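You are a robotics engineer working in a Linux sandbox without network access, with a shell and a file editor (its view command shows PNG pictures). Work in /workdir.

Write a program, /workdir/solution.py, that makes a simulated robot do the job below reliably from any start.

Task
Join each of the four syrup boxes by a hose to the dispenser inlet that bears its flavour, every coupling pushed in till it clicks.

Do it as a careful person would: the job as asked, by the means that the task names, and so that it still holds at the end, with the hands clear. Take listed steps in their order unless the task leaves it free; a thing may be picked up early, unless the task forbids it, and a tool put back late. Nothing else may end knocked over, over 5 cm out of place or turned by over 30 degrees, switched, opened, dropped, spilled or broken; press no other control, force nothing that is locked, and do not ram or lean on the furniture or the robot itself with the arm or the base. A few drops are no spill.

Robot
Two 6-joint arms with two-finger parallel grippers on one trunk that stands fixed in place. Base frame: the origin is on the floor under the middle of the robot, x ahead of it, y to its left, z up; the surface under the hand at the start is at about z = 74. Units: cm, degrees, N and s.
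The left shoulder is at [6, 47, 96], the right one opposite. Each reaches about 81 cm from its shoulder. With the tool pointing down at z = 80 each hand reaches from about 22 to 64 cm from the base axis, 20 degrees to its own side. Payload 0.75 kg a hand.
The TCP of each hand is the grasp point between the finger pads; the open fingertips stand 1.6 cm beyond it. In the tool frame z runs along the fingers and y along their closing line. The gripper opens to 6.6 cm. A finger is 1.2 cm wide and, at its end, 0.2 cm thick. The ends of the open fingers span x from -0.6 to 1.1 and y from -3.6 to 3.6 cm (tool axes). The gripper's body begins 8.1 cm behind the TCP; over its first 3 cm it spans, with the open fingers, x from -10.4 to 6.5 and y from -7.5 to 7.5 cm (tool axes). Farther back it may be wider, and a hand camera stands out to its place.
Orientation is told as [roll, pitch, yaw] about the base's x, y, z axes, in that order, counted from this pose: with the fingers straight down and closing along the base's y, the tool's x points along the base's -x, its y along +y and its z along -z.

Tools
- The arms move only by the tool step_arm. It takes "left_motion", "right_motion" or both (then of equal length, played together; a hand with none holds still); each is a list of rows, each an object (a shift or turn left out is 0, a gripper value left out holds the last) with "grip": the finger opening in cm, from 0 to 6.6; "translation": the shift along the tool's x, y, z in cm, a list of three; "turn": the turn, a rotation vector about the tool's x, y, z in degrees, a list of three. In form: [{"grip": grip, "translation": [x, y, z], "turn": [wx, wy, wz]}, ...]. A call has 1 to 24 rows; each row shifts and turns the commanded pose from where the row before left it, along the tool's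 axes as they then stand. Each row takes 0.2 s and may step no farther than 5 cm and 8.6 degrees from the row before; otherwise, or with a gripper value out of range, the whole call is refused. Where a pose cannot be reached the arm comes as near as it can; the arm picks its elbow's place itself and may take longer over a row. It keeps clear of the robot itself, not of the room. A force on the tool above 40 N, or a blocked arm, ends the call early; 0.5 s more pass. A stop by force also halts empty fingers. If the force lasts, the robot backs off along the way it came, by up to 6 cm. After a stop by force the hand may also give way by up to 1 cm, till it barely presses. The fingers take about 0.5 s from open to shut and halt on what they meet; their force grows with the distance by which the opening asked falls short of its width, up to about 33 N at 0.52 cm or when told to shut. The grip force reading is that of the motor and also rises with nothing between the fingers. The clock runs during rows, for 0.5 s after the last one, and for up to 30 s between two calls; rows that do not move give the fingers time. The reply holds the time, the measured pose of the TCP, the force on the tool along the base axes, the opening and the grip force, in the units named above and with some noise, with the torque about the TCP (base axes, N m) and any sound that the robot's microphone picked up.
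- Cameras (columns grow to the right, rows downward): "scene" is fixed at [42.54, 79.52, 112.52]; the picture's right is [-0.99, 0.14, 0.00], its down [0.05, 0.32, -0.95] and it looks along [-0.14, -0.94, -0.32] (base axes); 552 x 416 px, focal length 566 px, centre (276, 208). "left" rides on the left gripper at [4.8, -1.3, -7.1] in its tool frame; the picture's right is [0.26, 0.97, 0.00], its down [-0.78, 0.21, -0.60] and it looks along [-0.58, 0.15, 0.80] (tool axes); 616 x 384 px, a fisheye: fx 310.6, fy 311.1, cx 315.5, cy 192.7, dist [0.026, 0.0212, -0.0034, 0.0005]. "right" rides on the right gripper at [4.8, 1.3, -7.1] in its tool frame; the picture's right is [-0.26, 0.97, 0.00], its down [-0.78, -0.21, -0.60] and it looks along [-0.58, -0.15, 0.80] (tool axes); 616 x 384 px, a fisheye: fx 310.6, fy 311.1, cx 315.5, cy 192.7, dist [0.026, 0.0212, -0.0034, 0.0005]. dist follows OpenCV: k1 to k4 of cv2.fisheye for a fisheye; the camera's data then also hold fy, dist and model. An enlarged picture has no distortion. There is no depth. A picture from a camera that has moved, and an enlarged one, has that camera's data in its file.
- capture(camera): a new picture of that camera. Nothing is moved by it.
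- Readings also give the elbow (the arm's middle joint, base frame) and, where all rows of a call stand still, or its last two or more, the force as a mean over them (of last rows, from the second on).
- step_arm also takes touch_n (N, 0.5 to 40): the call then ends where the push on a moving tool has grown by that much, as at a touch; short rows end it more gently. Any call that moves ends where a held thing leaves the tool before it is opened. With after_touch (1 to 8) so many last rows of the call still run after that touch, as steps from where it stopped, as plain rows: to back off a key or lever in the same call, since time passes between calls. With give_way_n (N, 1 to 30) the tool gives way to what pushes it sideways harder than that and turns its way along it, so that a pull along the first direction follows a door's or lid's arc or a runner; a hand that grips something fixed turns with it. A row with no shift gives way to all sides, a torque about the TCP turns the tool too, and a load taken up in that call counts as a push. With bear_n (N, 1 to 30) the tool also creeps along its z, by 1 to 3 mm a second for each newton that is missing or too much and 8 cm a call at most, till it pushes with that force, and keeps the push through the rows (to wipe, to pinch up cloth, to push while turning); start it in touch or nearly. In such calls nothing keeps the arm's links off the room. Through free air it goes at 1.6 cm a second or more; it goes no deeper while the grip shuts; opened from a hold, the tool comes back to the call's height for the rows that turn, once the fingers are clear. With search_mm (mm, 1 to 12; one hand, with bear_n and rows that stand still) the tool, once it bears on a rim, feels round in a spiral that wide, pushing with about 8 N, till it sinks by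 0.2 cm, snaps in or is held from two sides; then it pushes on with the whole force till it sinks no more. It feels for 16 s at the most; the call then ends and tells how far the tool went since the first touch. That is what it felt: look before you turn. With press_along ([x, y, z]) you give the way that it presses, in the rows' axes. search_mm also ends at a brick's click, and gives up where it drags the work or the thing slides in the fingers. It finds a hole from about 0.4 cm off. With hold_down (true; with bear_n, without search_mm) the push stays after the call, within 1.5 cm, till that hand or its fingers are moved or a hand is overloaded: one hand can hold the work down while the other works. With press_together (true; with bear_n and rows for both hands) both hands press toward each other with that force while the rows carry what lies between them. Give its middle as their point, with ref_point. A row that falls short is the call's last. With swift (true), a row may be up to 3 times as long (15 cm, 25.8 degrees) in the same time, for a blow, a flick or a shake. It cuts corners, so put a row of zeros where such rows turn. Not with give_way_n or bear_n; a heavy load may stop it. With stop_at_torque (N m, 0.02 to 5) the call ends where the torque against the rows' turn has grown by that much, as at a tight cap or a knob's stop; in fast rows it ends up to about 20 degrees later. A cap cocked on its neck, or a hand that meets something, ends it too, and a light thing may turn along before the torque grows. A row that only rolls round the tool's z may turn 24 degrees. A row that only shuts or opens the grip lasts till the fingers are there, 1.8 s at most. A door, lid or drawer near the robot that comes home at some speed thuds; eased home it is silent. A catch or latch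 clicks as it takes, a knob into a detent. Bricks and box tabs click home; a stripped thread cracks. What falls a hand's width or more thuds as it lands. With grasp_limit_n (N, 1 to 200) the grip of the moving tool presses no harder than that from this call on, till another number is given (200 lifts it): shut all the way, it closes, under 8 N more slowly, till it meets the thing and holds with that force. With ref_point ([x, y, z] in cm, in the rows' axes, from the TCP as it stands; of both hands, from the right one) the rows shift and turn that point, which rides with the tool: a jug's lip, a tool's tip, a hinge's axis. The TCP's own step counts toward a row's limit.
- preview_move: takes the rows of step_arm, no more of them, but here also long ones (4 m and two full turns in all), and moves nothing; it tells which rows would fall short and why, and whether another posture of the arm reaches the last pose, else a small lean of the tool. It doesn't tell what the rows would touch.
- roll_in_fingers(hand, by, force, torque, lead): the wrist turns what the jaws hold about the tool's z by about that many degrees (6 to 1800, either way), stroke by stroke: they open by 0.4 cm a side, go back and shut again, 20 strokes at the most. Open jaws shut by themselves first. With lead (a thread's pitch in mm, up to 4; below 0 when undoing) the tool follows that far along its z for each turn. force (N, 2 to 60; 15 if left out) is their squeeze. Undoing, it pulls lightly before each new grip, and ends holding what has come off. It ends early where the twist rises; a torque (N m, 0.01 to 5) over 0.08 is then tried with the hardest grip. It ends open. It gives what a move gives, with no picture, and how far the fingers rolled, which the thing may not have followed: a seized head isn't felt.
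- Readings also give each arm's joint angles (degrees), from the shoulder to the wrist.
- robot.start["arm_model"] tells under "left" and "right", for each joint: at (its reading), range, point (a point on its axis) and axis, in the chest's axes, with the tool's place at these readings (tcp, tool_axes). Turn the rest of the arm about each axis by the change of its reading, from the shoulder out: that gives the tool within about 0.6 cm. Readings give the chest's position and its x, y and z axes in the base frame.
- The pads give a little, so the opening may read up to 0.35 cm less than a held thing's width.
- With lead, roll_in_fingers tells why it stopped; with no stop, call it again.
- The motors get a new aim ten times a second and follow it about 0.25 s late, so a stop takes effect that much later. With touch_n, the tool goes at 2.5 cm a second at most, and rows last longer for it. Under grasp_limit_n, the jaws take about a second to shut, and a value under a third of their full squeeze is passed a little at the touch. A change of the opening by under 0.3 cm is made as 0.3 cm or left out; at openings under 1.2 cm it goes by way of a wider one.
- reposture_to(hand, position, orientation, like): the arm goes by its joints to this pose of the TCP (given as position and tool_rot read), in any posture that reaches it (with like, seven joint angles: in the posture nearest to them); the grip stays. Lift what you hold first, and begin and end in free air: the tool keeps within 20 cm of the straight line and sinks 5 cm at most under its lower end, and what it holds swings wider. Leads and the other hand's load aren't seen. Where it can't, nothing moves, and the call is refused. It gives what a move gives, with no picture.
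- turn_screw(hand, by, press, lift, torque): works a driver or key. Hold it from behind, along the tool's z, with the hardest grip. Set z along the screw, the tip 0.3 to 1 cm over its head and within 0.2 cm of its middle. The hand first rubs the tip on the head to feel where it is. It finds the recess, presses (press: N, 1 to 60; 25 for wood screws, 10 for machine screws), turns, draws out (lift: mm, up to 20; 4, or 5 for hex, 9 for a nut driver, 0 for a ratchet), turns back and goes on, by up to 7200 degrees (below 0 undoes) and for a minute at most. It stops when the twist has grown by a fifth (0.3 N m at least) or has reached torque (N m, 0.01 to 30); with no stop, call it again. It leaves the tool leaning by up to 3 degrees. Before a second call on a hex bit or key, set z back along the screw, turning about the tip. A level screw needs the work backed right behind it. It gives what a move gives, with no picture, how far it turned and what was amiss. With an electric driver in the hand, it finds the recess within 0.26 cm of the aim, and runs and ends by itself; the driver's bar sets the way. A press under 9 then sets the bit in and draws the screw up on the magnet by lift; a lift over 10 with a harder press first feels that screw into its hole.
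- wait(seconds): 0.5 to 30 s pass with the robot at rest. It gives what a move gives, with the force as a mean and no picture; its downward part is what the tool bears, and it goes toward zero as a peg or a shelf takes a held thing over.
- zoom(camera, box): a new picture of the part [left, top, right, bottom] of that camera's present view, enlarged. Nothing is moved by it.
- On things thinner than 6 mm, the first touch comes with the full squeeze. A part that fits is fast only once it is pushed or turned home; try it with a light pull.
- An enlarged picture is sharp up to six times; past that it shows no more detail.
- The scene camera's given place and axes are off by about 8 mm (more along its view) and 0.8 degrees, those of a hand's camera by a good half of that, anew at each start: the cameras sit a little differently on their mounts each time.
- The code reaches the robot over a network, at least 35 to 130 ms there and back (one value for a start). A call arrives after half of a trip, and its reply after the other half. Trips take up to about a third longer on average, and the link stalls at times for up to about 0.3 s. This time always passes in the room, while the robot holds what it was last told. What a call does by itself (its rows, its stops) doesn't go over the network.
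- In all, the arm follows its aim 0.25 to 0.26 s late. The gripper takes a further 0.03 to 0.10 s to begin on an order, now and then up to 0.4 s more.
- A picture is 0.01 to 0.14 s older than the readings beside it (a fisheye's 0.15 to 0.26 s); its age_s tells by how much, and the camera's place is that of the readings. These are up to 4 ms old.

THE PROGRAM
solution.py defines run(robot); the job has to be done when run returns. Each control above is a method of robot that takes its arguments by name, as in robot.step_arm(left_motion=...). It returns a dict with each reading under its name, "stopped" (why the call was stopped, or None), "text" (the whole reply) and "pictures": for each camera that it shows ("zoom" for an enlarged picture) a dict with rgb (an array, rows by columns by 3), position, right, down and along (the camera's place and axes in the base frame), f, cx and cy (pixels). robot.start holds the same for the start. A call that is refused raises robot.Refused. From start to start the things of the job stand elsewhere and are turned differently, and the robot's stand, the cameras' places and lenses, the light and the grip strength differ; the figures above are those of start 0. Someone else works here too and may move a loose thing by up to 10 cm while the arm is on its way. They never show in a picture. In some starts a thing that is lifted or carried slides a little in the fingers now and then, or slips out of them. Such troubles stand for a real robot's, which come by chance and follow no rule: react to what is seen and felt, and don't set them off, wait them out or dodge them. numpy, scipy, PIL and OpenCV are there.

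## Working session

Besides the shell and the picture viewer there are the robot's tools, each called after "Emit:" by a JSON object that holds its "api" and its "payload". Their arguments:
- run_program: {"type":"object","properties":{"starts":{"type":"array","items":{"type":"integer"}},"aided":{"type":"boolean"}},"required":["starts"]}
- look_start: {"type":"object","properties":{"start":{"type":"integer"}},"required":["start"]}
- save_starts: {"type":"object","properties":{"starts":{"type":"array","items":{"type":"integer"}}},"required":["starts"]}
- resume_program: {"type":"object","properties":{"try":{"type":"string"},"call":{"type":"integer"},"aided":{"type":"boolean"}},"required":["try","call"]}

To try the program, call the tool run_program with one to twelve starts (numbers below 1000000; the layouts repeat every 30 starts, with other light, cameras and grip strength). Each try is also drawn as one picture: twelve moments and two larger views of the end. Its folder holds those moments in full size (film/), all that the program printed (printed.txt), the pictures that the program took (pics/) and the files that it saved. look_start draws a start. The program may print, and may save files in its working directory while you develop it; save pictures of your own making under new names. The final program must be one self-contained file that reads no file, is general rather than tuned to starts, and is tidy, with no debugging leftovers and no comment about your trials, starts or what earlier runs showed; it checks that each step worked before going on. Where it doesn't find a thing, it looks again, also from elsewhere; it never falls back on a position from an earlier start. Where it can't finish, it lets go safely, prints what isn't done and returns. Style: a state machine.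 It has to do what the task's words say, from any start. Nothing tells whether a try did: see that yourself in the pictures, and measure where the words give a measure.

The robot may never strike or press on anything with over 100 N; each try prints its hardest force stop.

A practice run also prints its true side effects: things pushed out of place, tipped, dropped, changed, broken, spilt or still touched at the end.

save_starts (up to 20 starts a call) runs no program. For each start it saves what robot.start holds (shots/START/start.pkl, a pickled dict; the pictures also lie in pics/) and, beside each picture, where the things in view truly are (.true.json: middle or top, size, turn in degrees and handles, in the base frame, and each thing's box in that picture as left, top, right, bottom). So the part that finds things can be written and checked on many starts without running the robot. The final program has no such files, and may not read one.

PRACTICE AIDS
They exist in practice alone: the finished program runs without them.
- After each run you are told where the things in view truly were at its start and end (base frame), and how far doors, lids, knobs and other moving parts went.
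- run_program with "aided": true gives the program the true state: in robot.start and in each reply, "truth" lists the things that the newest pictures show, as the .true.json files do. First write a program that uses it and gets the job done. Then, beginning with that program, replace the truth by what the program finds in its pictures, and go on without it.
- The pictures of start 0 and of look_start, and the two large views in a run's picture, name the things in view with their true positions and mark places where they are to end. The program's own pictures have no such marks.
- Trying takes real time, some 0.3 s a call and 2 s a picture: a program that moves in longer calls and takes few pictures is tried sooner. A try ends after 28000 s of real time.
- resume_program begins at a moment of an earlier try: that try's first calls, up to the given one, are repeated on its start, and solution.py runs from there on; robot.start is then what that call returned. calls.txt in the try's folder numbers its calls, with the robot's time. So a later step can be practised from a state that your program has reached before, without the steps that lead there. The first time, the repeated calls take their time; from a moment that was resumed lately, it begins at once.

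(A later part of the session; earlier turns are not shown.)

```bash
cd /workdir; cat dev/parts/e_plan*
```

```text
# ------------------------------------------------------------------ the survey of one side of the table

def plugged_in(socket):
    """The coupling that sits home in a socket."""
    return Line(socket.at(STEM_LENGTH), -socket.axis)


def middle_of_inlets(sockets):
    return np.mean([line.origin for (_, kind), line in sockets.items() if kind == 'inlet'], 0)


def look_over(arm, middle, attempt):
    """Pictures of the arm's side of the table, all from one spot; each attempt has another."""
    x, y, z = [(31, 19, 109), (34, 24, 108), (28, 15, 107), (28, 24, 110)][attempt % 4]
    spot, pictures = np.array([x, middle + y * arm.side, z]), []
    for pitch in np.radians([-31, -17, -3, 11, 25]):
        axes = turn(-pitch * Y) @ hand_axes(heading(np.radians(-15 * arm.side)), 0)
        arm.travel(Pose(spot - axes @ arm.camera, axes), grip=6.6)
        if not arm.calibrated:
            arm.calibrate_camera()
        pictures.append(arm.picture())
    join_views(pictures)
    return pictures


def socket_map(pictures):
    middle = pictures[0].eye[1]
    return Map(pictures, (35, middle - 46), (72, middle + 46), SOCKET_HEIGHT)


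class Survey:
    """The sockets and hoses on one side of the table, from pictures that are turned by a `correction` first."""

    def __init__(self, side, pictures, correction, sockets, plugged):
        self.side, self.pictures, self.sockets, self.keys = side, pictures, sockets, set(plugged)
        self.correction = np.eye(3)
        self.read(correction)

    def read(self, correction):
        self.correction = correction @ self.correction
        for picture in self.pictures:
            picture.axes = picture.axes @ correction.T
        self.sockets, self.seen = track_sockets(socket_map(self.pictures), self.sockets)
        self.dispenser = middle_of_inlets(self.sockets)
        middle = self.dispenser + [-15, 18 * self.side, 0]
        self.map = HoseMap(self.pictures, middle - [27, 42, 0], middle + [27, 42, 0])
        self.edge, self.traced = self.table_edge(), {}
        self.plugged = {key: plugged_in(self.sockets[key]) for key in self.keys}
        self.obstacles = Obstacles(self.sockets, self.plugged)
        self.map.mark_taken([self.half_from(key) for key in self.keys if self.is_joined(key[0]) and self.in_view(key)])
        self.loose = [coupling for coupling in self.map.couplings(0.42) if self.is_loose(coupling)]
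        self.plain = [(coupling, self.certainty(coupling)) for coupling in self.own() if self.certainty(coupling) > 0]

    def amend(self, surveyed, found):
        """Turns the pictures so that a point lies where the hand has found it."""
        self.read(turn_between(unit(surveyed - self.map.eye), unit(np.r_[found[:2], surveyed[2]] - self.map.eye)))

    def is_joined(self, flavour):
        return {(flavour, 'box'), (flavour, 'inlet')} <= self.keys

    def in_view(self, key):
        return abs(self.sockets[key].origin - self.map.eye)[1] < 32

    def half_from(self, key):
        """The half of a joined hose that leaves this socket. The two halves form a V."""
        ends = np.array([self.plugged[key[0], kind].at(COUPLING_LENGTH) for kind in ('box', 'inlet')])
        bend = ends.mean(0) - np.sqrt(max(0, HOSE_LENGTH ** 2 - np.linalg.norm(ends[0] - ends[1]) ** 2)) / 2 * X
        fronts = self.map.trace(self.plugged[key], HOSE_LENGTH // 2 + 1)
        return path_through(fronts, np.argmin(fronts[-1].costs + 0.05 * ((fronts[-1].points - bend) ** 2 @ LEVEL)))

    def table_edge(self):
        """How far ahead of the robot the table begins."""
        colour = self.map.log - self.map.log[..., 1:2] * [1, 0.85, 1]
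        table = np.median(colour[np.abs(self.map.points[..., 0] - self.dispenser[0] + 12) < 8], 0)
        share = (np.linalg.norm(colour - table, axis=2) < 0.15).mean(0)
        return self.map.points[0, np.argmax(share > 0.35), 0]

    def is_loose(self, coupling, beside=None):
        """Whether something that looks like a coupling lies on the table and is none of the plugged ones.

        It may lie right under the plugged one that is named `beside`.
        """
        middle = coupling.at(COUPLING.middle)
        for other in self.plugged.values():
            along, aside, _ = axes_along(other.axis) @ (middle - self.map.image_of(other.at(COUPLING.middle)))
            in_line = abs(along) < 5 and abs(aside) < 2 and abs(coupling.axis @ other.axis) > 0.8
            if other is not beside and (in_line or np.hypot(along, aside) < 1.5):
                return False
        if self.certainty(coupling) == 0 and self.map.share(self.map.taken, coupling) > 0.6:
            return False
        return self.edge - 2 < middle[0] < self.dispenser[0] + 4

    def empty_sockets(self):
        """The sockets that should hold a coupling but plainly do not."""
        def bare(coupling):
            cells = self.map.image_of(coupling.at(COUPLING.middle)) + grid([-0.5, 0, 0.5], [-0.5, 0, 0.5], [0])[None]
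            return self.map.value(self.map.white + ~self.map.clear, cells).max() < 0.15
        return {key for key in self.seen & self.keys if abs(self.sockets[key].origin - self.map.eye)[1] < 24 and bare(self.plugged[key])}

    def certainty(self, coupling):
        """From 0 for what may as well be a crossing of hoses, to 1 for what surely is a coupling."""
        return np.clip((self.map.score(coupling) - 0.6) / 0.3, 0, 1)

    def own(self, hint=None):
        """The likeliest loose couplings that belong to this side, which those do that are near the hint."""
        alone = sum(self.outward(self.sockets[key].origin) < 0 for key in self.keys if key[1] == 'box') >= 2
        return [coupling for coupling in self.loose if self.outward(coupling.at(8)) > 0
                or (alone and self.certainty(coupling) > 0.3) or (hint and distance(hint.place, coupling) < 7)][:12]

    def hoses_from(self, coupling):
        key = coupling.origin.tobytes()
        if key not in self.traced:
            self.traced[key] = [hose for hose in self.map.follow(coupling, self.edge)
                                if self.is_loose(hose.end, coupling) or hose.path[-1, 0] < self.edge]
        return list(self.traced[key])

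    def exposure(self, places):
        """How far places lie within the strip where a coupling may slip off the table or out of the hands' reach."""
        return np.maximum(0, max(self.edge + 6, Arm.TRUNK_FRONT + 11) - places[..., 0])

    def is_parked(self, hose):
        """Whether a loose hose lies outside the plugged ones, and far enough ahead to stay on the table when carried."""
        return self.outward(hose.path).min() > 26 and hose.path[:, 0].mean() > self.edge + 11

    def is_slipping(self, hose):
        """Whether so much of a loose hose hangs over the edge that it will not stay."""
        return np.mean(hose.path[:, 0] < self.edge) > 0.25

    def seclusion(self, hose):
        """How far a loose hose lies toward the place for parking."""
        return np.mean(hose.path[:, 0] - self.edge + 0.7 * self.outward(hose.path))

    def outward(self, points):
        """How far points lie out from the middle of the dispenser, toward this side."""
        return self.side * (points[..., 1] - self.dispenser[1])

    def unlikeness(self, coupling):
        return UNLIKENESS * (1 - self.map.score(coupling))

    def first_ends(self, spare_hose):
        """The hoses whose ends may go to a box, the best first.

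        Of two hoses the rear one goes first, since the other would sweep it off the table. A hose is best taken by the end
        from which it will curve toward the inlets without a loop, unless that leaves its other end near the table's edge.
        """
        ends = []
        for coupling in self.own():
            stub = untraced(coupling)
            hose = min(self.hoses_from(coupling) + [stub._replace(path=stub.path[::-1])], key=lambda hose: hose.cost)
            steps = np.diff(hose.path, axis=0)
            curve = self.side * np.cross(steps[:-1], steps[1:])[:, 2].sum()
            cost = (1 - 0.7 * self.certainty(coupling)) * (hose.cost + self.unlikeness(coupling)) + 2 * np.clip(1 - curve, 0, 2)
            near, far = coupling.at(COUPLING.middle), hose.end.at(COUPLING.middle)
            cost += min(2 * self.exposure(far - 6 * X), 20) * (far[0] < near[0]) + spare_hose * 1.2 * self.seclusion(hose)
            ends.append(Hose(hose.end, hose.path[::-1], coupling, cost))
        return best_for_each_end(ends)[:4]

    def left_over(self, *used):
        """What it costs to leave the other plain couplings of this side unaccounted for."""
        return 12 * sum(certainty for coupling, certainty in self.plain if not any(same_coupling(coupling, end) for end in used))

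    def second_hoses(self, hose):
        """The ways that another, loose hose may run besides this one."""
        return [way.dearer(self.unlikeness(way.start) + 0.5 * (cdist(way.path, hose.path).min(1) < 0.6).sum()
                           + self.left_over(hose.start, hose.end, way.start, way.end))
                for coupling in self.own() for way in self.hoses_from(coupling)
                if not (same_coupling(way.start, hose.end) or same_coupling(way.end, hose.end))]

    def far_ends(self, key, hint, spare_hose):
        """The ways that the hose may run that is plugged in here, the likeliest first.

        A way costs what it costs by itself, plus the best account of the couplings that are then left over.
        """
        ends = []
        for hose in self.hoses_from(self.plugged[key]) + [untraced(end).dearer(self.unlikeness(end)) for end in self.own(hint)]:
            accounts = [way.cost for way in self.second_hoses(hose)] if spare_hose else []
            hose = hose.dearer(min(accounts + [UNTRACED * spare_hose + self.left_over(hose.end)]))
            hose = hose._replace(end=next((coupling for coupling in self.loose if same_coupling(coupling, hose.end)), hose.end))
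            ends.append(hose.dearer(-hint.weight * np.exp(-(distance(hint.place, hose.end) / 6) ** 2) if hint else 0))
        return best_for_each_end(ends)


def best_for_each_end(hoses):
    hoses = sorted(hoses, key=lambda hose: hose.cost)
    return [hose for i, hose in enumerate(hoses) if not any(same_coupling(hose.end, other.end) for other in hoses[:i])]


class Hint(NamedTuple):
    """Where the free end of a hose was last known to lie, and how much that counts."""
    place: Line
    weight: float


SURE = 20


def distance(a, b):
    """How far two couplings lie apart."""
    return np.linalg.norm((a.at(COUPLING.middle) - b.at(COUPLING.middle))[:2])


# ------------------------------------------------------------------ room for the hand

def hand_points(opening):
    """Points all over the hand and between its fingers, in the tool's axes."""
    fingers = [(x, side * (opening / 2 + y), z) for share in np.linspace(0, 1, 9) for side in (1, 0, -1)
               for x, y, z in [(-0.2 - 2.1 * share, 0.2 + 2.8 * share, 1.67 - 7.2 * share),
                               (0.8 + 1.9 * share, 0.2 + 2.8 * share, 1.67 - 7.2 * share)]]
    return np.concatenate([fingers, HAND_BODY])


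class Obstacles:
    """The boxes, the dispenser, the sockets and the plugged hoses' ends, as upright blocks along the sockets' axes."""
    # From, to (along the axis), half the width, and the height of the top above the table.
    SPOUT, PLUG = (0, SOCKET_LENGTH, 1.4, 5.7), (STEM_LENGTH - COUPLING_LENGTH - 5, 0, 0.9, 5.1)
    BODIES = {'box': [(SOCKET_LENGTH, 24, 5.5, 11.5)], 'inlet': [(SOCKET_LENGTH, 24, 4, 8.5), (7, 24, 4, 30)]}

    def __init__(self, sockets, plugged):
        blocks = [(key, size) for key in sockets for size in [self.SPOUT] + self.BODIES[key[1]] + [self.PLUG] * (key in plugged)]
        self.spouts = [key if size is self.SPOUT else None for key, size in blocks]
        self.first, self.last, self.half_width, self.top = np.array([size for _, size in blocks]).T
        self.frames = np.array([axes_along(sockets[key].axis)[:2] for key, _ in blocks])
        self.origins = np.array([sockets[key].origin for key, _ in blocks])

    def clearance(self, points, but=None):
        """The least distance of the points from the blocks; the spout `but` does not count."""
        along, aside = np.einsum('pbk,bik->ipb', points[:, None] - self.origins, self.frames)
        beyond = np.array([np.maximum(self.first - along, along - self.last), np.abs(aside) - self.half_width,
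                           points[:, 2:] - TABLE - self.top])
        distances = np.linalg.norm(np.maximum(beyond, 0), axis=0) + np.minimum(beyond.max(0), 0)
        return distances[:, [but is None or key != but for key in self.spouts]].min()

    def hand_clearance(self, pose, opening, but=None):
        return self.clearance(pose.to_base(hand_points(opening)), but)


# ------------------------------------------------------------------ planning

class Grasp(NamedTuple):
    """How the fingers take a lying coupling: `place` cm from its tip, facing its tip or else `backward`.

    A stretch of hose is taken like a coupling that would lie in its place.
    """
    place: float = 3.3
    tilt: float = 25
    roll: float = 0
    opening: float = 3.4
    backward: bool = False
    on_hose: bool = False
    deeper: float = 0

    def upward(self, coupling):
        return -hand_axes(coupling.axis if self.backward else -coupling.axis, 0, self.roll)[:, 2]

    def pose(self, coupling):
        """Where the TCP is when the lower fingertip just reaches the surface that the coupling lies on."""
        tilt, roll = np.radians([self.tilt, self.roll])
        height = 1.67 * np.cos(tilt) + 0.3 * np.sin(tilt) + 0.5 * abs(np.sin(tilt))
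        height += ((self.opening / 2 + 0.2) * abs(np.sin(roll)) - 0.9) / np.cos(roll) - self.deeper
        return Pose(coupling.at(self.place) + height * self.upward(coupling),
                    hand_axes(coupling.axis if self.backward else -coupling.axis, self.tilt, self.roll))

    def clutter(self, area, coupling):
        """How white the map is where the fingertips come down."""
        ahead = 0.012 * self.tilt * (1 if self.backward else -1)
        length, inner = (1.8, 0.95) if self.on_hose else (0.8, 1.45)
        lengths, widths = np.linspace(-length, length, 5) + self.place + ahead, np.linspace(inner, self.opening / 2 + 0.6, 4)
        zones = [coupling.origin + grid(lengths, side * widths, [0]) @ axes_along(coupling.axis) for side in (1, -1)]
        # Fingers that are hardly open wedge themselves in beside the coupling.
        return area.value(area.white, np.array(zones)).mean(1).sum() * (3 if self.on_hose else 0.5 if self.opening < 2.3 else 1)

    def awkwardness(self):
        if self.on_hose:
            return self.tilt / 20 + (self.roll / 8) ** 2 + 3.4 - self.opening
        return (2 * abs(self.place - 3.3) ** 0.5 + abs(self.tilt - 25) / 15 + (self.roll / 11) ** 2
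                + 2.5 * (3.4 - self.opening) + 2 * self.backward)


ROLLS = (0, 10, -10, 18, -18)
PLUGGING_GRASPS = [Grasp(*values) for values in itertools.product((3.3, 2.9, 3.9), (25, 35), ROLLS, (3.4, 2.7, 2.2))]
SHIFTING_GRASPS = [Grasp(*values) for values in itertools.product((3.3, 2.2, 4.1), (25, 0), ROLLS, (3.4, 2.7, 2.2), (False, True))]
SHIFTING_GRASPS += [Grasp(3.3, tilt, roll, 2.5) for tilt in (25, 0) for roll in (27, -27)]
TUGGING_GRASPS = [Grasp(3.1, *values, True) for values in itertools.product((0, 20), (0, 10, -10), (3, 2.2), (False, True))]
TWIST = 8


def backed_off(pose, distance):
    return pose.shifted(pose.axes @ [0.2 * distance, 0, -distance])


def best_grasp(arm, survey, coupling, grasps, failures):
    """The cost and the best of these grasps, or None; those like one that has failed here cost more."""
    failed = [grasp for place, grasp in failures if distance(place, coupling) < 3]
    costs = [grasp.awkwardness() + 10 * grasp.clutter(survey.map, coupling)
             + sum(3 + 2 * (grasp.place == other.place) + 2 * (grasp.opening == other.opening) for other in failed) for grasp in grasps]
    best = None
    for cost, grasp in sorted(zip(costs, grasps)):
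        if best and cost > best[0]:
            break
        pose = grasp.pose(coupling)
        poses = [pose, backed_off(pose, 5), backed_off(pose, 5).raised_to(CARRY_HEIGHT)]
        if all(arm.reaches(each, spare=1.5) for each in poses):
            clearance = min(survey.obstacles.hand_clearance(each, grasp.opening) for each in poses)
            cost += 2 * max(0, 2 - clearance) ** 2
            if clearance > 0.4 and (best is None or cost < best[0]):
                best = cost, grasp
    return best


def tilt_of(held):
    """By how many degrees the hand leans back when the coupling that it holds is level."""
    return np.degrees(np.arctan2(-held.axis[2], held.axis[0]))


def plugging_pose(held, socket, gap, roll):
    """The pose that puts the tip of a coupling, held as given, `gap` before a socket."""
    axes = hand_axes(socket.axis, tilt_of(held), roll)
    axes = turn_between(axes @ -held.axis, socket.axis) @ axes
    return Pose(socket.at(-gap) - axes @ held.origin, axes)


def plugging_roll(arm, survey, key, socket, held, spare):
    """The cost and the best roll of the hand for plugging, or None. `socket` is where the arm will find the socket."""
    options = []
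    for roll in np.arange(-20, 36, 2.5) * -arm.side:
        twists = [plugging_pose(held, socket, -STEM_LENGTH - 0.4, roll + twist) for twist in (TWIST, -TWIST)]
        if all(arm.reaches(pose, spare) for pose in twists + [plugging_pose(held, socket, 5, roll)]):
            surveyed = [plugging_pose(held, survey.sockets[key], -STEM_LENGTH, roll + twist) for twist in (TWIST, -TWIST)]
            clearance = min(survey.obstacles.hand_clearance(pose, 2.2, but=key) for pose in surveyed)
            stretch = max(map(arm.stretch, twists))
            cost = (roll / 18) ** 2 + 2 * max(0, 1.5 - clearance) ** 2 + 0.1 * max(0, stretch + 4 - arm.REACH) ** 2
            options += [(cost, roll)] * int(clearance > 0.3 * spare - 0.3)
    return min(options, default=None)


def nominal_hold(tilt):
    coupling = Line(np.zeros(3), -X)
    return coupling.to_tool(Grasp(tilt=tilt).pose(coupling))


def is_ready(taker, place):
    """Whether a hand can take a coupling that lies here in the way that plugging calls for."""
    return any(taker.reaches(pose, spare=1.5) and taker.reaches(backed_off(pose, 5).raised_to(CARRY_HEIGHT), spare=1.5)
               for pose in (Grasp(roll=roll).pose(place) for roll in ROLLS[:3]))


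def resting_places(survey, taker, spare, before, anchor):
    """Where a coupling may be laid down, the best first and with the cost of each: in the open, away from where it
    lay `before`, and where `taker` reaches it with some to `spare`.

    A hose that is let go takes the shape of a V. Its ends point away from the V's bend, which should stay on the table.
    `anchor` is the coupling at the far end of the hose, if that is plugged in.
    """
    leg = 0.48 * HOSE_LENGTH
    rears = grid(np.arange(survey.edge + 5, survey.dispenser[0] - 10, 1.2),
                 survey.dispenser[1] + survey.side * np.arange(-18, 50, 1.2), [TABLE + 0.9])
    start = (before if anchor is None else anchor).at(COUPLING_LENGTH) * LEVEL + (TABLE + 0.9) * UP
    bends = start + leg * unit((before if anchor is None else anchor).axis * LEVEL)
    for _ in range(30):
        bends = bends if anchor is None else start + leg * unit(bends - start)
        bends = rears + leg * unit(bends - rears)
    # A loop in the bend turns the free end farther from the plugged one.
    loop = 0 if anchor is None else 0.25 * np.clip((rears - start)[:, 1:2] / 10, -1, 1)
    axes = unit(bends - rears + loop * np.cross(UP, bends - rears))
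    middles = rears - (COUPLING_LENGTH - COUPLING.middle) * axes
    costs = 1.2 * survey.map.crowding(middles, axes) + 0.3 * np.maximum(0, survey.edge - bends[:, 0]) ** 2
    costs += 0.05 * np.abs(np.linalg.norm((middles - before.at(COUPLING.middle)) * LEVEL, axis=1) - 8)
    costs += 2 * survey.exposure(middles - X) + 0.15 * survey.exposure(middles - 8 * X)
    if anchor is not None:
        costs += np.maximum(0, np.linalg.norm(rears - start, axis=1) - 1.6 * leg) ** 2
    # A coupling that is let go swings a little; the hand may lean toward its shoulder.
    swings = [axes @ turn(swing * UP) for swing in np.radians([-14, 14])]
    wrists = [[middles + along * swung + aside * np.cross(UP, swung) + above * UP
               for roll in (15, -15) for along, aside, above in [Grasp(roll=roll).pose(lying(0 * X, X)).to_base(taker.wrist) - TABLE * UP]]
              for swung in swings]
    stretches = np.linalg.norm(wrists - taker.shoulder, axis=3).min(1).max(0)
    costs += 0.3 * np.maximum(0, stretches + spare - taker.REACH) ** 2 + 3
    for i in np.argsort(costs)[:250]:
        costs[i] -= 1.5 * sum(is_ready(taker, lying(middles[i] + axes[i], swung[i])) for swung in swings)
    return [(costs[i], lying(middles[i], axes[i])) for i in np.argsort(costs)]


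def can_lay(arm, survey, pose):
    return (arm.stretch(pose) < arm.REACH and all(arm.reaches(each, spare=1) for each in (pose, pose.raised_to(CARRY_HEIGHT + 2)))
            and survey.obstacles.hand_clearance(pose, 3.4) > 2.5)


def can_take_again(survey, place):
    return survey.obstacles.hand_clearance(Grasp().pose(place), 3.4) > 2.5


def best_laying(arm, survey, grasp, places):
    """The best of these places where the arm can lay down a coupling that it holds so, and the hand's pose there."""
    for cost, place in places:
        for roll in ROLLS if can_take_again(survey, place) else ():
            pose = grasp._replace(roll=roll, opening=2.7).pose(place)
            if can_lay(arm, survey, pose):
                note('  rest', cost, place, roll)
                return place, pose
    raise Setback('there is no place to lay the coupling down')


class Tug(NamedTuple):
    """A pull on a stretch of hose along a `way` of poses; the `hint` tells where that should bring a coupling that is sought."""
    cost: float
    arm: Arm
    stretch: Line
    grasp: Grasp
    way: list
    hint: Hint = None


def holds_on(path, indices, arm, survey, failures):
    """Yields where along a path, on which stretch, with which grasp and at what cost the arm can take hold of a hose."""
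    for i, backward in itertools.product(indices, (False, True)):
        stretch, area = lying(path[i], unit(path[i - 2] - path[i + 2])), survey.map
        if path[i, 0] > survey.edge and area.share(area.white, stretch) > 0.5 and area.share(area.taken, stretch) < 0.2:
            found = best_grasp(arm, survey, stretch, [grasp for grasp in TUGGING_GRASPS if grasp.backward == backward], failures)
            if found is not None:
                yield i, stretch, found[1], found[0] + 2 * max(0, survey.edge + 2 - path[i, 0])


def is_passable(arm, survey, poses):
    """Whether the hand can go from pose to pose without touching anything or spinning round."""
    return (all(arm.reaches(pose, spare=1) for pose in poses[1:])
            and np.abs(np.diff([arm.solve(pose) for pose in poses], axis=0)).max() < 2.4
            and min(survey.obstacles.hand_clearance(pose, 1) for pair in zip(poses, poses[1:]) for pose in arm.route(*pair)) > 0.4)


def fetches(hose, arm, survey, places, anchor, failures):
    """Yields ways to take a hose near its end, draw that out from under whatever hinders, and lay it at one of the places."""
    path = hose.path
    for i, stretch, grasp, cost in holds_on(path, range(len(path) - 3, 20, -2), arm, survey, failures):
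        start, free = grasp.pose(stretch), len(path) - i
        behind, height = COUPLING_LENGTH - COUPLING.middle + min(free, 14), min(4 + 0.7 * free, 20)
        drawn_back = [pose for pose in (start.shifted(back * stretch.axis + 4 * UP) for back in (6, 2)) if arm.reaches(pose, spare=1)]
        slack = [(place_cost, place) for place_cost, place in places[::2] if anchor is None or 0.88 * i > np.linalg.norm(
            place.at(COUPLING.middle + behind) + height * UP - anchor.at(COUPLING_LENGTH))]
        for place_cost, place in slack[:100]:
            end = grasp._replace(roll=0).pose(place.shifted(behind * place.axis))
            way = drawn_back[:1] + [end.shifted(height * UP - 0.3 * behind * place.axis), end.shifted(0.5 * UP)]
            if can_lay(arm, survey, end) and can_take_again(survey, place) and is_passable(arm, survey, [start] + way):
                yield Tug(hose.cost + cost + place_cost + 0.4 * free, arm, stretch, grasp, way, Hint(place, 3))
                break


def drags(hose, others, arm, survey, failures):
    """Yields ways to park a loose hose: to drag it outward, bend first, so that it lies as a U with its ends inward.

    The fingers take a leg of the U, since they would flatten the bend, and keep away from the `others`, which are points.
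    """
    path, outward = hose.path * LEVEL, survey.side * Y
    apex = np.linalg.norm(path - (path[0] + path[-1]) / 2, axis=1).argmax()
    ends = np.array([survey.edge + 18, survey.dispenser[1], 0]) + 31 * outward
    goal = ends + 26.5 * outward + np.clip(path[:, 0].mean() - ends[0], -6, 2) * X
    legs = unit(ends - goal)
    rotation = turn_between(unit(path.mean(0) - path[apex]), legs)
    # A hose that goes broadside is held nearer its ends, or they would swing back.
    lever = 8 + 8 * unit((ends + goal) / 2 - path.mean(0))[0] ** 2
    for i, stretch, grasp, cost in holds_on(path, range(3, len(path) - 3, 2), arm, survey, failures):
        for ahead in (0, -2, 2, -4, 4):
            start = grasp.pose(stretch)
            end = start.turned(rotation, path[apex]).shifted(goal + ahead * X - path[apex])
            way = [start.shifted(2.5 * UP), end.shifted(8 * legs + 5 * UP), end.shifted(-2 * legs + 5 * UP), end.shifted(0.5 * UP)]
            if can_lay(arm, survey, end) and is_passable(arm, survey, [start] + way):
                cost += 0.4 * abs(abs(i - apex) - lever) + 0.5 * abs(ahead) + 0.5 * max(0, 22 - survey.outward(path[i]))
                cost += 2 * max(0, 4 - np.linalg.norm(others * LEVEL - path[i], axis=1).min(initial=4))
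                yield Tug(cost, arm, stretch, grasp, way)
                break


def cheapest(plans):
    return min(plans, key=lambda plan: plan[0], default=None)
```

```bash
cd /workdir; cat dev/parts/f_hand*
```

```text
# ------------------------------------------------------------------ handling a coupling

def hover(arm, goal, **options):
    """Goes to a pose by way of the height at which the hand clears the boxes."""
    above = goal.raised_to(CARRY_HEIGHT + 2)
    arm.follow(arm.route(arm.aim, above if arm.reaches(above) else goal) + [goal], **options)


def look_from_above(arm, survey, coupling, grasp):
    """How far off the survey this arm finds a coupling, when it looks from just above it."""
    middle, forward = coupling.at(COUPLING.middle), coupling.axis if grasp.backward else -coupling.axis
    for tilt, roll in sorted(itertools.product((0, 12, 25, 35), (0, 12, -12, 24, -24)), key=np.linalg.norm):
        axes = hand_axes(forward, tilt, roll)
        pose = Pose(middle - axes @ (arm.camera + [-8, 0, 22]), axes).raised_to(CARRY_HEIGHT + 1)
        if arm.reaches(pose, spare=1) and survey.obstacles.hand_clearance(pose, 6.6) > 2.5:
            break
    else:
        pose = backed_off(grasp.pose(coupling), 5).raised_to(CARRY_HEIGHT)
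    hover(arm, pose, grip=6.6)
    area = HoseMap([arm.picture()], middle - 10, middle + 10)
    offset, likeness = area.offset_from(survey.map, middle)
    note('  above', tilt, roll, offset, likeness)
    keep('above', area, coupling, offset)
    if likeness < 0.4:
        raise Setback('the hoses no longer lie as they did')
    return offset


class Covered(Setback):
    """A close look does not show a coupling in the open."""


def see_coupling(arm, guess, roughly):
    """A lying coupling, from a close look at where it is guessed to be, `roughly` or by an earlier look."""
    middle, level = guess.at(COUPLING.middle), unit(guess.axis * LEVEL)
    picture = arm.close_up(arm.picture(), middle, 5 if roughly else 4)
    picture.heighten_colours()
    flat, steep = (axes_near(level, (-12, -6, 0, 6, 12), pitches) for pitches in [(-12, -6, 0, 5, 10, 15), (-18, -8, 0, 12, 20, 28)])
    for sideways, deep, axes in [(1.8, 1.5, flat), (2.8, 2, steep)] if roughly else [(0.6, 0.5, [guess.axis]), (0.8, 1.5, flat)]:
        found, share = locate(picture, COUPLING, guess, shifts_in_view(picture, middle, sideways, deep), axes)
        note('  lying', found.origin - guess.origin, found.axis, share)
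        if share > 0.62 and found.at(COUPLING.middle)[2] < middle[2] + 2.3:
            return found
    raise Covered('the coupling does not lie open where it was')


def see_stretch(arm, guess, roughly):
    """Likewise a stretch of hose."""
    middle, left = guess.at(COUPLING.middle), axes_along(guess.axis)[1]
    area = HoseMap([arm.picture()], middle - 8, middle + 8)
    options = [lying(middle + aside * left, axis) for axis in axes_near(guess.axis, range(-12, 13, 4))
               for aside in np.linspace(-1, 1, 41) * (2 if roughly else 0.8)]
    found = max(options, key=lambda stretch: area.share(area.white, stretch) - 0.1 * distance(stretch, guess))
    note('  stretch', found.at(3.1) - middle, area.share(area.white, found))
    keep('above', area, found, 0)
    if area.share(area.white, found) < 0.5:
        raise Setback('the hose does not lie where it was')
    return found


def approach(arm, survey, coupling, grasp):
    """Brings the open fingers over a surveyed coupling; returns that as the hand finds it."""
    coupling = coupling.shifted(look_from_above(arm, survey, coupling, grasp))
    hover(arm, backed_off(grasp.pose(coupling), 5.5), grip=4.2)
    return (see_stretch if grasp.on_hose else see_coupling)(arm, coupling, roughly=True)


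def descend(arm, goal, upward, lowest):
    """Lowers the fingers in short steps until they touch something or are down; returns their height above the goal."""
    for _ in range(20):
        height = (arm.pose.position - goal.position) @ upward
        note('   down', arm.pose.position - goal.position, arm.force)
        if arm.force @ upward > 7:
            arm.follow([arm.aim.shifted(0.25 * upward)])
            break
        if height < lowest + 0.2:
            break
        arm.correct(goal.shifted(max(lowest, height - (0.55 if height > 0.6 else 0.25)) * upward))
    return height


def take(arm, coupling, grasp):
    """Grips a lying coupling from just above it; returns how it lies in the tool's axes."""
    arm.correct(backed_off(grasp.pose(coupling), 3.2))
    coupling = (see_stretch if grasp.on_hose else see_coupling)(arm, coupling, roughly=False)
    goal, upward = grasp.pose(coupling), grasp.upward(coupling)
    arm.correct(goal.shifted(2.4 * upward), grip=grasp.opening)
    # A hose is so thin that the fingertips have to touch the table.
    if descend(arm, goal, upward, -1.2 if grasp.on_hose else 0) > 0.75:
        raise Setback('a finger has come down on something')
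    arm.grip(0, grasp_limit_n=15 if grasp.on_hose else 200)
    if 1.3 < arm.opening < 1.6 and not grasp.on_hose:
        # Only the ends of the fingers hold the coupling, above its widest part.
        arm.grip(2.3)
        arm.follow([arm.aim.shifted(-0.6 * upward)])
        arm.grip(0)
    note('  opening', arm.opening)
    check_grip(arm, grasp)
    return coupling.to_tool(arm.pose)


def lift(arm, held, grasp):
    lifted = arm.aim.shifted(2 * UP)
    back = 2 * held.to_base(arm.pose).axis + UP
    arm.follow([lifted, lifted.shifted(back), backed_off(lifted, 5).raised_to(CARRY_HEIGHT)], step=2.5)
    check_grip(arm, grasp)


def pull(arm, tug):
    """Draws a gently gripped hose along, step by step. A hose that comes taut pries at the fingers; then the hand goes back."""
    offset = arm.aim.position - tug.grasp.pose(tug.stretch).position
    arm.follow([arm.aim.shifted(UP)], grasp_limit_n=GENTLE)
    note('  squeeze', arm.squeeze, arm.opening)
    poses, squeeze = [arm.aim], arm.squeeze
    for pose in tug.way:
        poses += arm.route(poses[-1], pose.shifted(offset))
    steps = [poses[0]]
    for pose in poses[1:]:
        steps += divided(steps[-1], pose, 0.5)
    steps = steps[::-4][::-1]
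    for count, step in enumerate(steps):
        way = unit(step.position - arm.aim.position + 1e-9)
        arm.follow([step], step=2.5)
        note('   down', arm.squeeze, arm.force @ way, arm.opening)
        if arm.squeeze > squeeze + 7 or arm.force @ way < -16:
            arm.follow(steps[count::-1][:6], step=2.5)
            raise Setback('the hose is caught')
        check_grip(arm, tug.grasp)
GENTLE = 3


def check_grip(arm, grasp):
    least, most = (0.25, 1.2) if grasp.on_hose else (1.45, 2.0)
    if not least < arm.opening < most:
        raise Setback('the fingers do not hold what they should')


def lay_down(arm, goal):
    hover(arm, goal.shifted(3 * UP), step=3)
    arm.correct(goal.shifted(1.5 * UP))
    arm.correct(goal.shifted(0.3 * UP))
    note('  laid', arm.pose.position - goal.position)


def let_go(arm):
    """Opens the fingers a little and draws them off upward."""
    arm.aim = arm.aim if np.linalg.norm(arm.aim.position - arm.pose.position) < 5 else arm.pose
    arm.grip(np.clip(arm.opening, 3.0, 6.6), grasp_limit_n=200)
    if arm.aim.position[2] < CARRY_HEIGHT:
        clear = backed_off(arm.aim, 5)
        arm.follow([clear, clear.raised_to(CARRY_HEIGHT + 2)], step=2.5)


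def see_held(arm, picture, held):
    """The coupling between the fingers, in the tool's axes; where it is not to be made out, it stays as it was `held`."""
    guess = held.to_base(arm.pose)
    coupling, share = refine(picture, COUPLING, guess)
    if share < 0.65:
        shifts = grid(np.arange(-1.4, 1.41, 0.1), np.arange(-0.4, 0.41, 0.1), np.arange(-0.9, 0.91, 0.15))
        pitched = [turn(np.radians(pitch) * arm.pose.axes[:, 1]) @ guess.axis for pitch in range(-30, 31, 5)]
        coupling, share = max((coupling, share), locate(picture, COUPLING, guess, shifts @ axes_along(guess.axis), pitched),
                              key=lambda fit: fit[1])
    coupling = coupling.to_tool(arm.pose)
    note('  held', coupling, share)
    between_fingers = abs(coupling.at(COUPLING.middle)[1]) < 0.35 and abs(coupling.axis[1]) < 0.2
    return coupling if share > LEAST_SHARE and between_fingers else held


def fingertip_view(arm, overview):
    return arm.close_up(overview, overview.eye + 10 * overview.ray((320, 175)), 3.8)


def search_socket(arm, overview, flavour, guess):
    """The socket of this flavour near the guess, as the overview shows it, or None."""
    middle = guess.at(SOCKET.middle)
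    spots = overview.point(np.reshape(colour_spots(overview, flavour, overview.pixels_per_cm(middle), 0.06), (-1, 2)), middle[2])
    for spot in sorted(spots, key=lambda spot: np.linalg.norm(spot - middle))[:2]:
        if np.linalg.norm(spot - middle) < 13:
            socket = fit_socket(arm.close_up(overview, spot, 3.5), flavour, spot, guess.axis, (-16, -8, 0, 8, 16), 2.5)
            note('  spot', spot - middle, socket)
            if socket is not None:
                return socket
    return None


def find_socket(arm, held, flavour, guess, roll):
    """Carries the coupling to above the socket and looks for it; returns the hold and the socket as seen from there."""
    axes = plugging_pose(held, guess, 0, roll).axes
    for sight in ((-4.5, -7, 20), (-4.5, 7, 20), (-10, -9, 24), (-2, 9, 24)):
        pose = Pose(guess.origin - axes @ (arm.camera + np.multiply(sight, [1, -arm.side, 1])), axes).raised_to(CARRY_HEIGHT)
        if arm.reaches(pose):
            arm.travel(pose, step=3.5)
            overview = arm.picture()
            socket = search_socket(arm, overview, flavour, guess)
            if socket is not None:
                return see_held(arm, fingertip_view(arm, overview), held), socket
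    raise Setback('the socket is not to be seen')


class Plugging:
    """Leads a held coupling into a socket by sight, and presses it home."""

    def __init__(self, arm, held, socket, flavour, roll):
        self.arm, self.held, self.socket, self.roll = arm, held, socket, roll
        self.lags, self.twist, self.inside = {}, 0, False
        front, middle = self.pose(4.5), socket.at(SOCKET.middle)
        # A finger may hide the socket.
        for aside in (1.2, 2.4, 0):
            arm.travel(front.shifted(front.axes @ [0, -aside * arm.side, 0] + 0.7 * UP), step=3)
            self.overview = arm.picture()
            self.socket = fit_socket(arm.close_up(self.overview, middle, 3.5), flavour, middle, socket.axis, range(-10, 11, 5), 1.5)
            if self.socket is not None:
                return
        raise Setback('the socket is lost from sight')

    def pose(self, gap, twist=0):
        return plugging_pose(self.held, self.socket, gap, self.roll + twist)

    def tip(self):
        """How deep the tip is in the socket, and how far off its axis."""
        depth, *aside = axes_along(self.socket.axis) @ (self.arm.pose.to_base(self.held.origin) - self.socket.origin)
        return depth, np.linalg.norm(aside)

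    def measure(self, settled):
        """Fits the coupling and, unless that hides it, the socket anew in one picture; a `settled` socket keeps its axis."""
        picture = fingertip_view(self.arm, self.overview)
        self.held = see_held(self.arm, picture, self.held)
        coupling = self.held.to_base(self.arm.pose)
        options = dict(fixed_axis=settled, covered=lambda points: COUPLING.hides(coupling, picture.eye, points))
        fit = refine(picture, SOCKET, self.socket, **options)
        if 0 < fit[1] < 0.7:
            shifts = shifts_in_view(picture, self.socket.at(SOCKET.middle), 0.8, 0.5)
            axes = axes_near(self.socket.axis, (0,) if settled else (-5, 0, 5))
            fit = max(fit, locate(picture, SOCKET, self.socket, shifts, axes, **options), key=lambda fit: fit[1])
        if fit[1] > LEAST_SHARE:
            self.socket = fit[0]
        note('  socket', *fit, 'tip', *self.tip(), np.degrees(axes_along(self.socket.axis) @ -coupling.axis)[1:])

    def rehearse(self):
        """Twists to and fro in free air, to learn how the joints lag either way."""
        for twist in (-TWIST, TWIST, -TWIST):
            self.arm.follow([self.pose(3, twist)], step=3)
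            self.lags[twist] = self.arm.lag()
        self.arm.follow([self.pose(3)], step=3)

    def line_up(self):
        for gap in (2.4, 1.7, 1.1, 0.5, 0.35, 0.25):
            self.arm.correct(self.pose(gap))
            self.measure(settled=gap < 1.5)
            if gap < 1 and self.tip()[1] < 0.1:
                return

    def enter(self):
        """Pushes straight on from before the mouth; returns whether the tip has gone in."""
        arm = self.arm
        arm.correct(self.pose(0.05))
        lag, axis = arm.lag(), self.socket.axis
        for force in (3, 6, 9, 12, 15, 18):
            pose = self.pose(-np.clip(self.tip()[0] + 0.15, 0, STEM_LENGTH))
            arm.follow([arm.pressing(pose, lag, force * axis, self.socket.origin)], step=3)
            note('   straight', force, *self.tip(), np.array(arm.reply[arm.name + '_force']))
            if self.tip()[0] > 0.7 or self.tip()[1] > 0.5:
                break
        self.measure(settled=True)
        return self.tip()[0] > 0.3 and self.tip()[1] < 0.25

    def strokes(self, forces):
        """Presses with these forces in turn while twisting to and fro, which eases the seal; yields after each stroke."""
        arm = self.arm
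        for force, twist in itertools.product(forces, (TWIST, -TWIST, TWIST, -TWIST)):
            gap = -min(self.tip()[0], STEM_LENGTH + 0.3)
            arm.follow([arm.pressing(self.pose(gap, angle), self.lags[twist], force * self.socket.axis, self.socket.origin)
                        for angle in np.linspace(self.twist, twist, 5)], step=3)
            self.twist = twist
            note('   stroke', force, twist, *self.tip(), np.array(arm.reply[arm.name + '_force']), arm.clicks)
            yield

    def ease_off(self):
        arm = self.arm
        arm.follow([arm.pressing(arm.pose, np.mean(list(self.lags.values()), 0), np.zeros(3), self.socket.origin)], step=3)

    def press_home(self):
        """Returns whether the coupling has clicked home; if not, it is out of the socket again."""
        clicks = self.arm.clicks
        self.inside = self.inside or self.enter()
        if self.inside and self.arm.clicks == clicks:
            for _ in self.strokes((12, 14, 16, 18, 20, 22, 24)):
                if self.arm.clicks > clicks or self.tip()[1] > 0.7:
                    break
        if self.arm.clicks > clicks:
            self.ease_off()
            return True
        self.draw_out()
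        return False

    def draw_out(self):
        if self.tip()[0] > 0.3 and not any(self.tip()[0] < 0 for _ in self.strokes((-6, -10, -14, -17, -20))):
            self.ease_off()
            self.inside = True
            raise Setback('the coupling neither clicks nor comes out')
        self.inside = False
        self.arm.follow([self.pose(1.5, self.twist), self.pose(3)], step=2)
        self.twist = 0

    def take_again(self):
        """Lets go of the coupling, which sticks half way in the socket, and grips it anew."""
        arm, grasp = self.arm, Grasp(tilt=np.clip(tilt_of(self.held), 25, 35), roll=self.roll, opening=2.7)
        coupling = Line(self.socket.at(0.8), -self.socket.axis)
        let_go(arm)
        hover(arm, backed_off(grasp.pose(coupling), 5.5), grip=4.2)
        self.inside = False
        coupling = see_coupling(arm, coupling, roughly=True)
        self.held, self.inside, self.twist = take(arm, coupling, grasp._replace(deeper=0.5)), True, 0
        self.socket = self.socket.shifted(self.held.to_base(arm.pose).at(0.8) - self.socket.origin)
        self.measure(settled=True)
```

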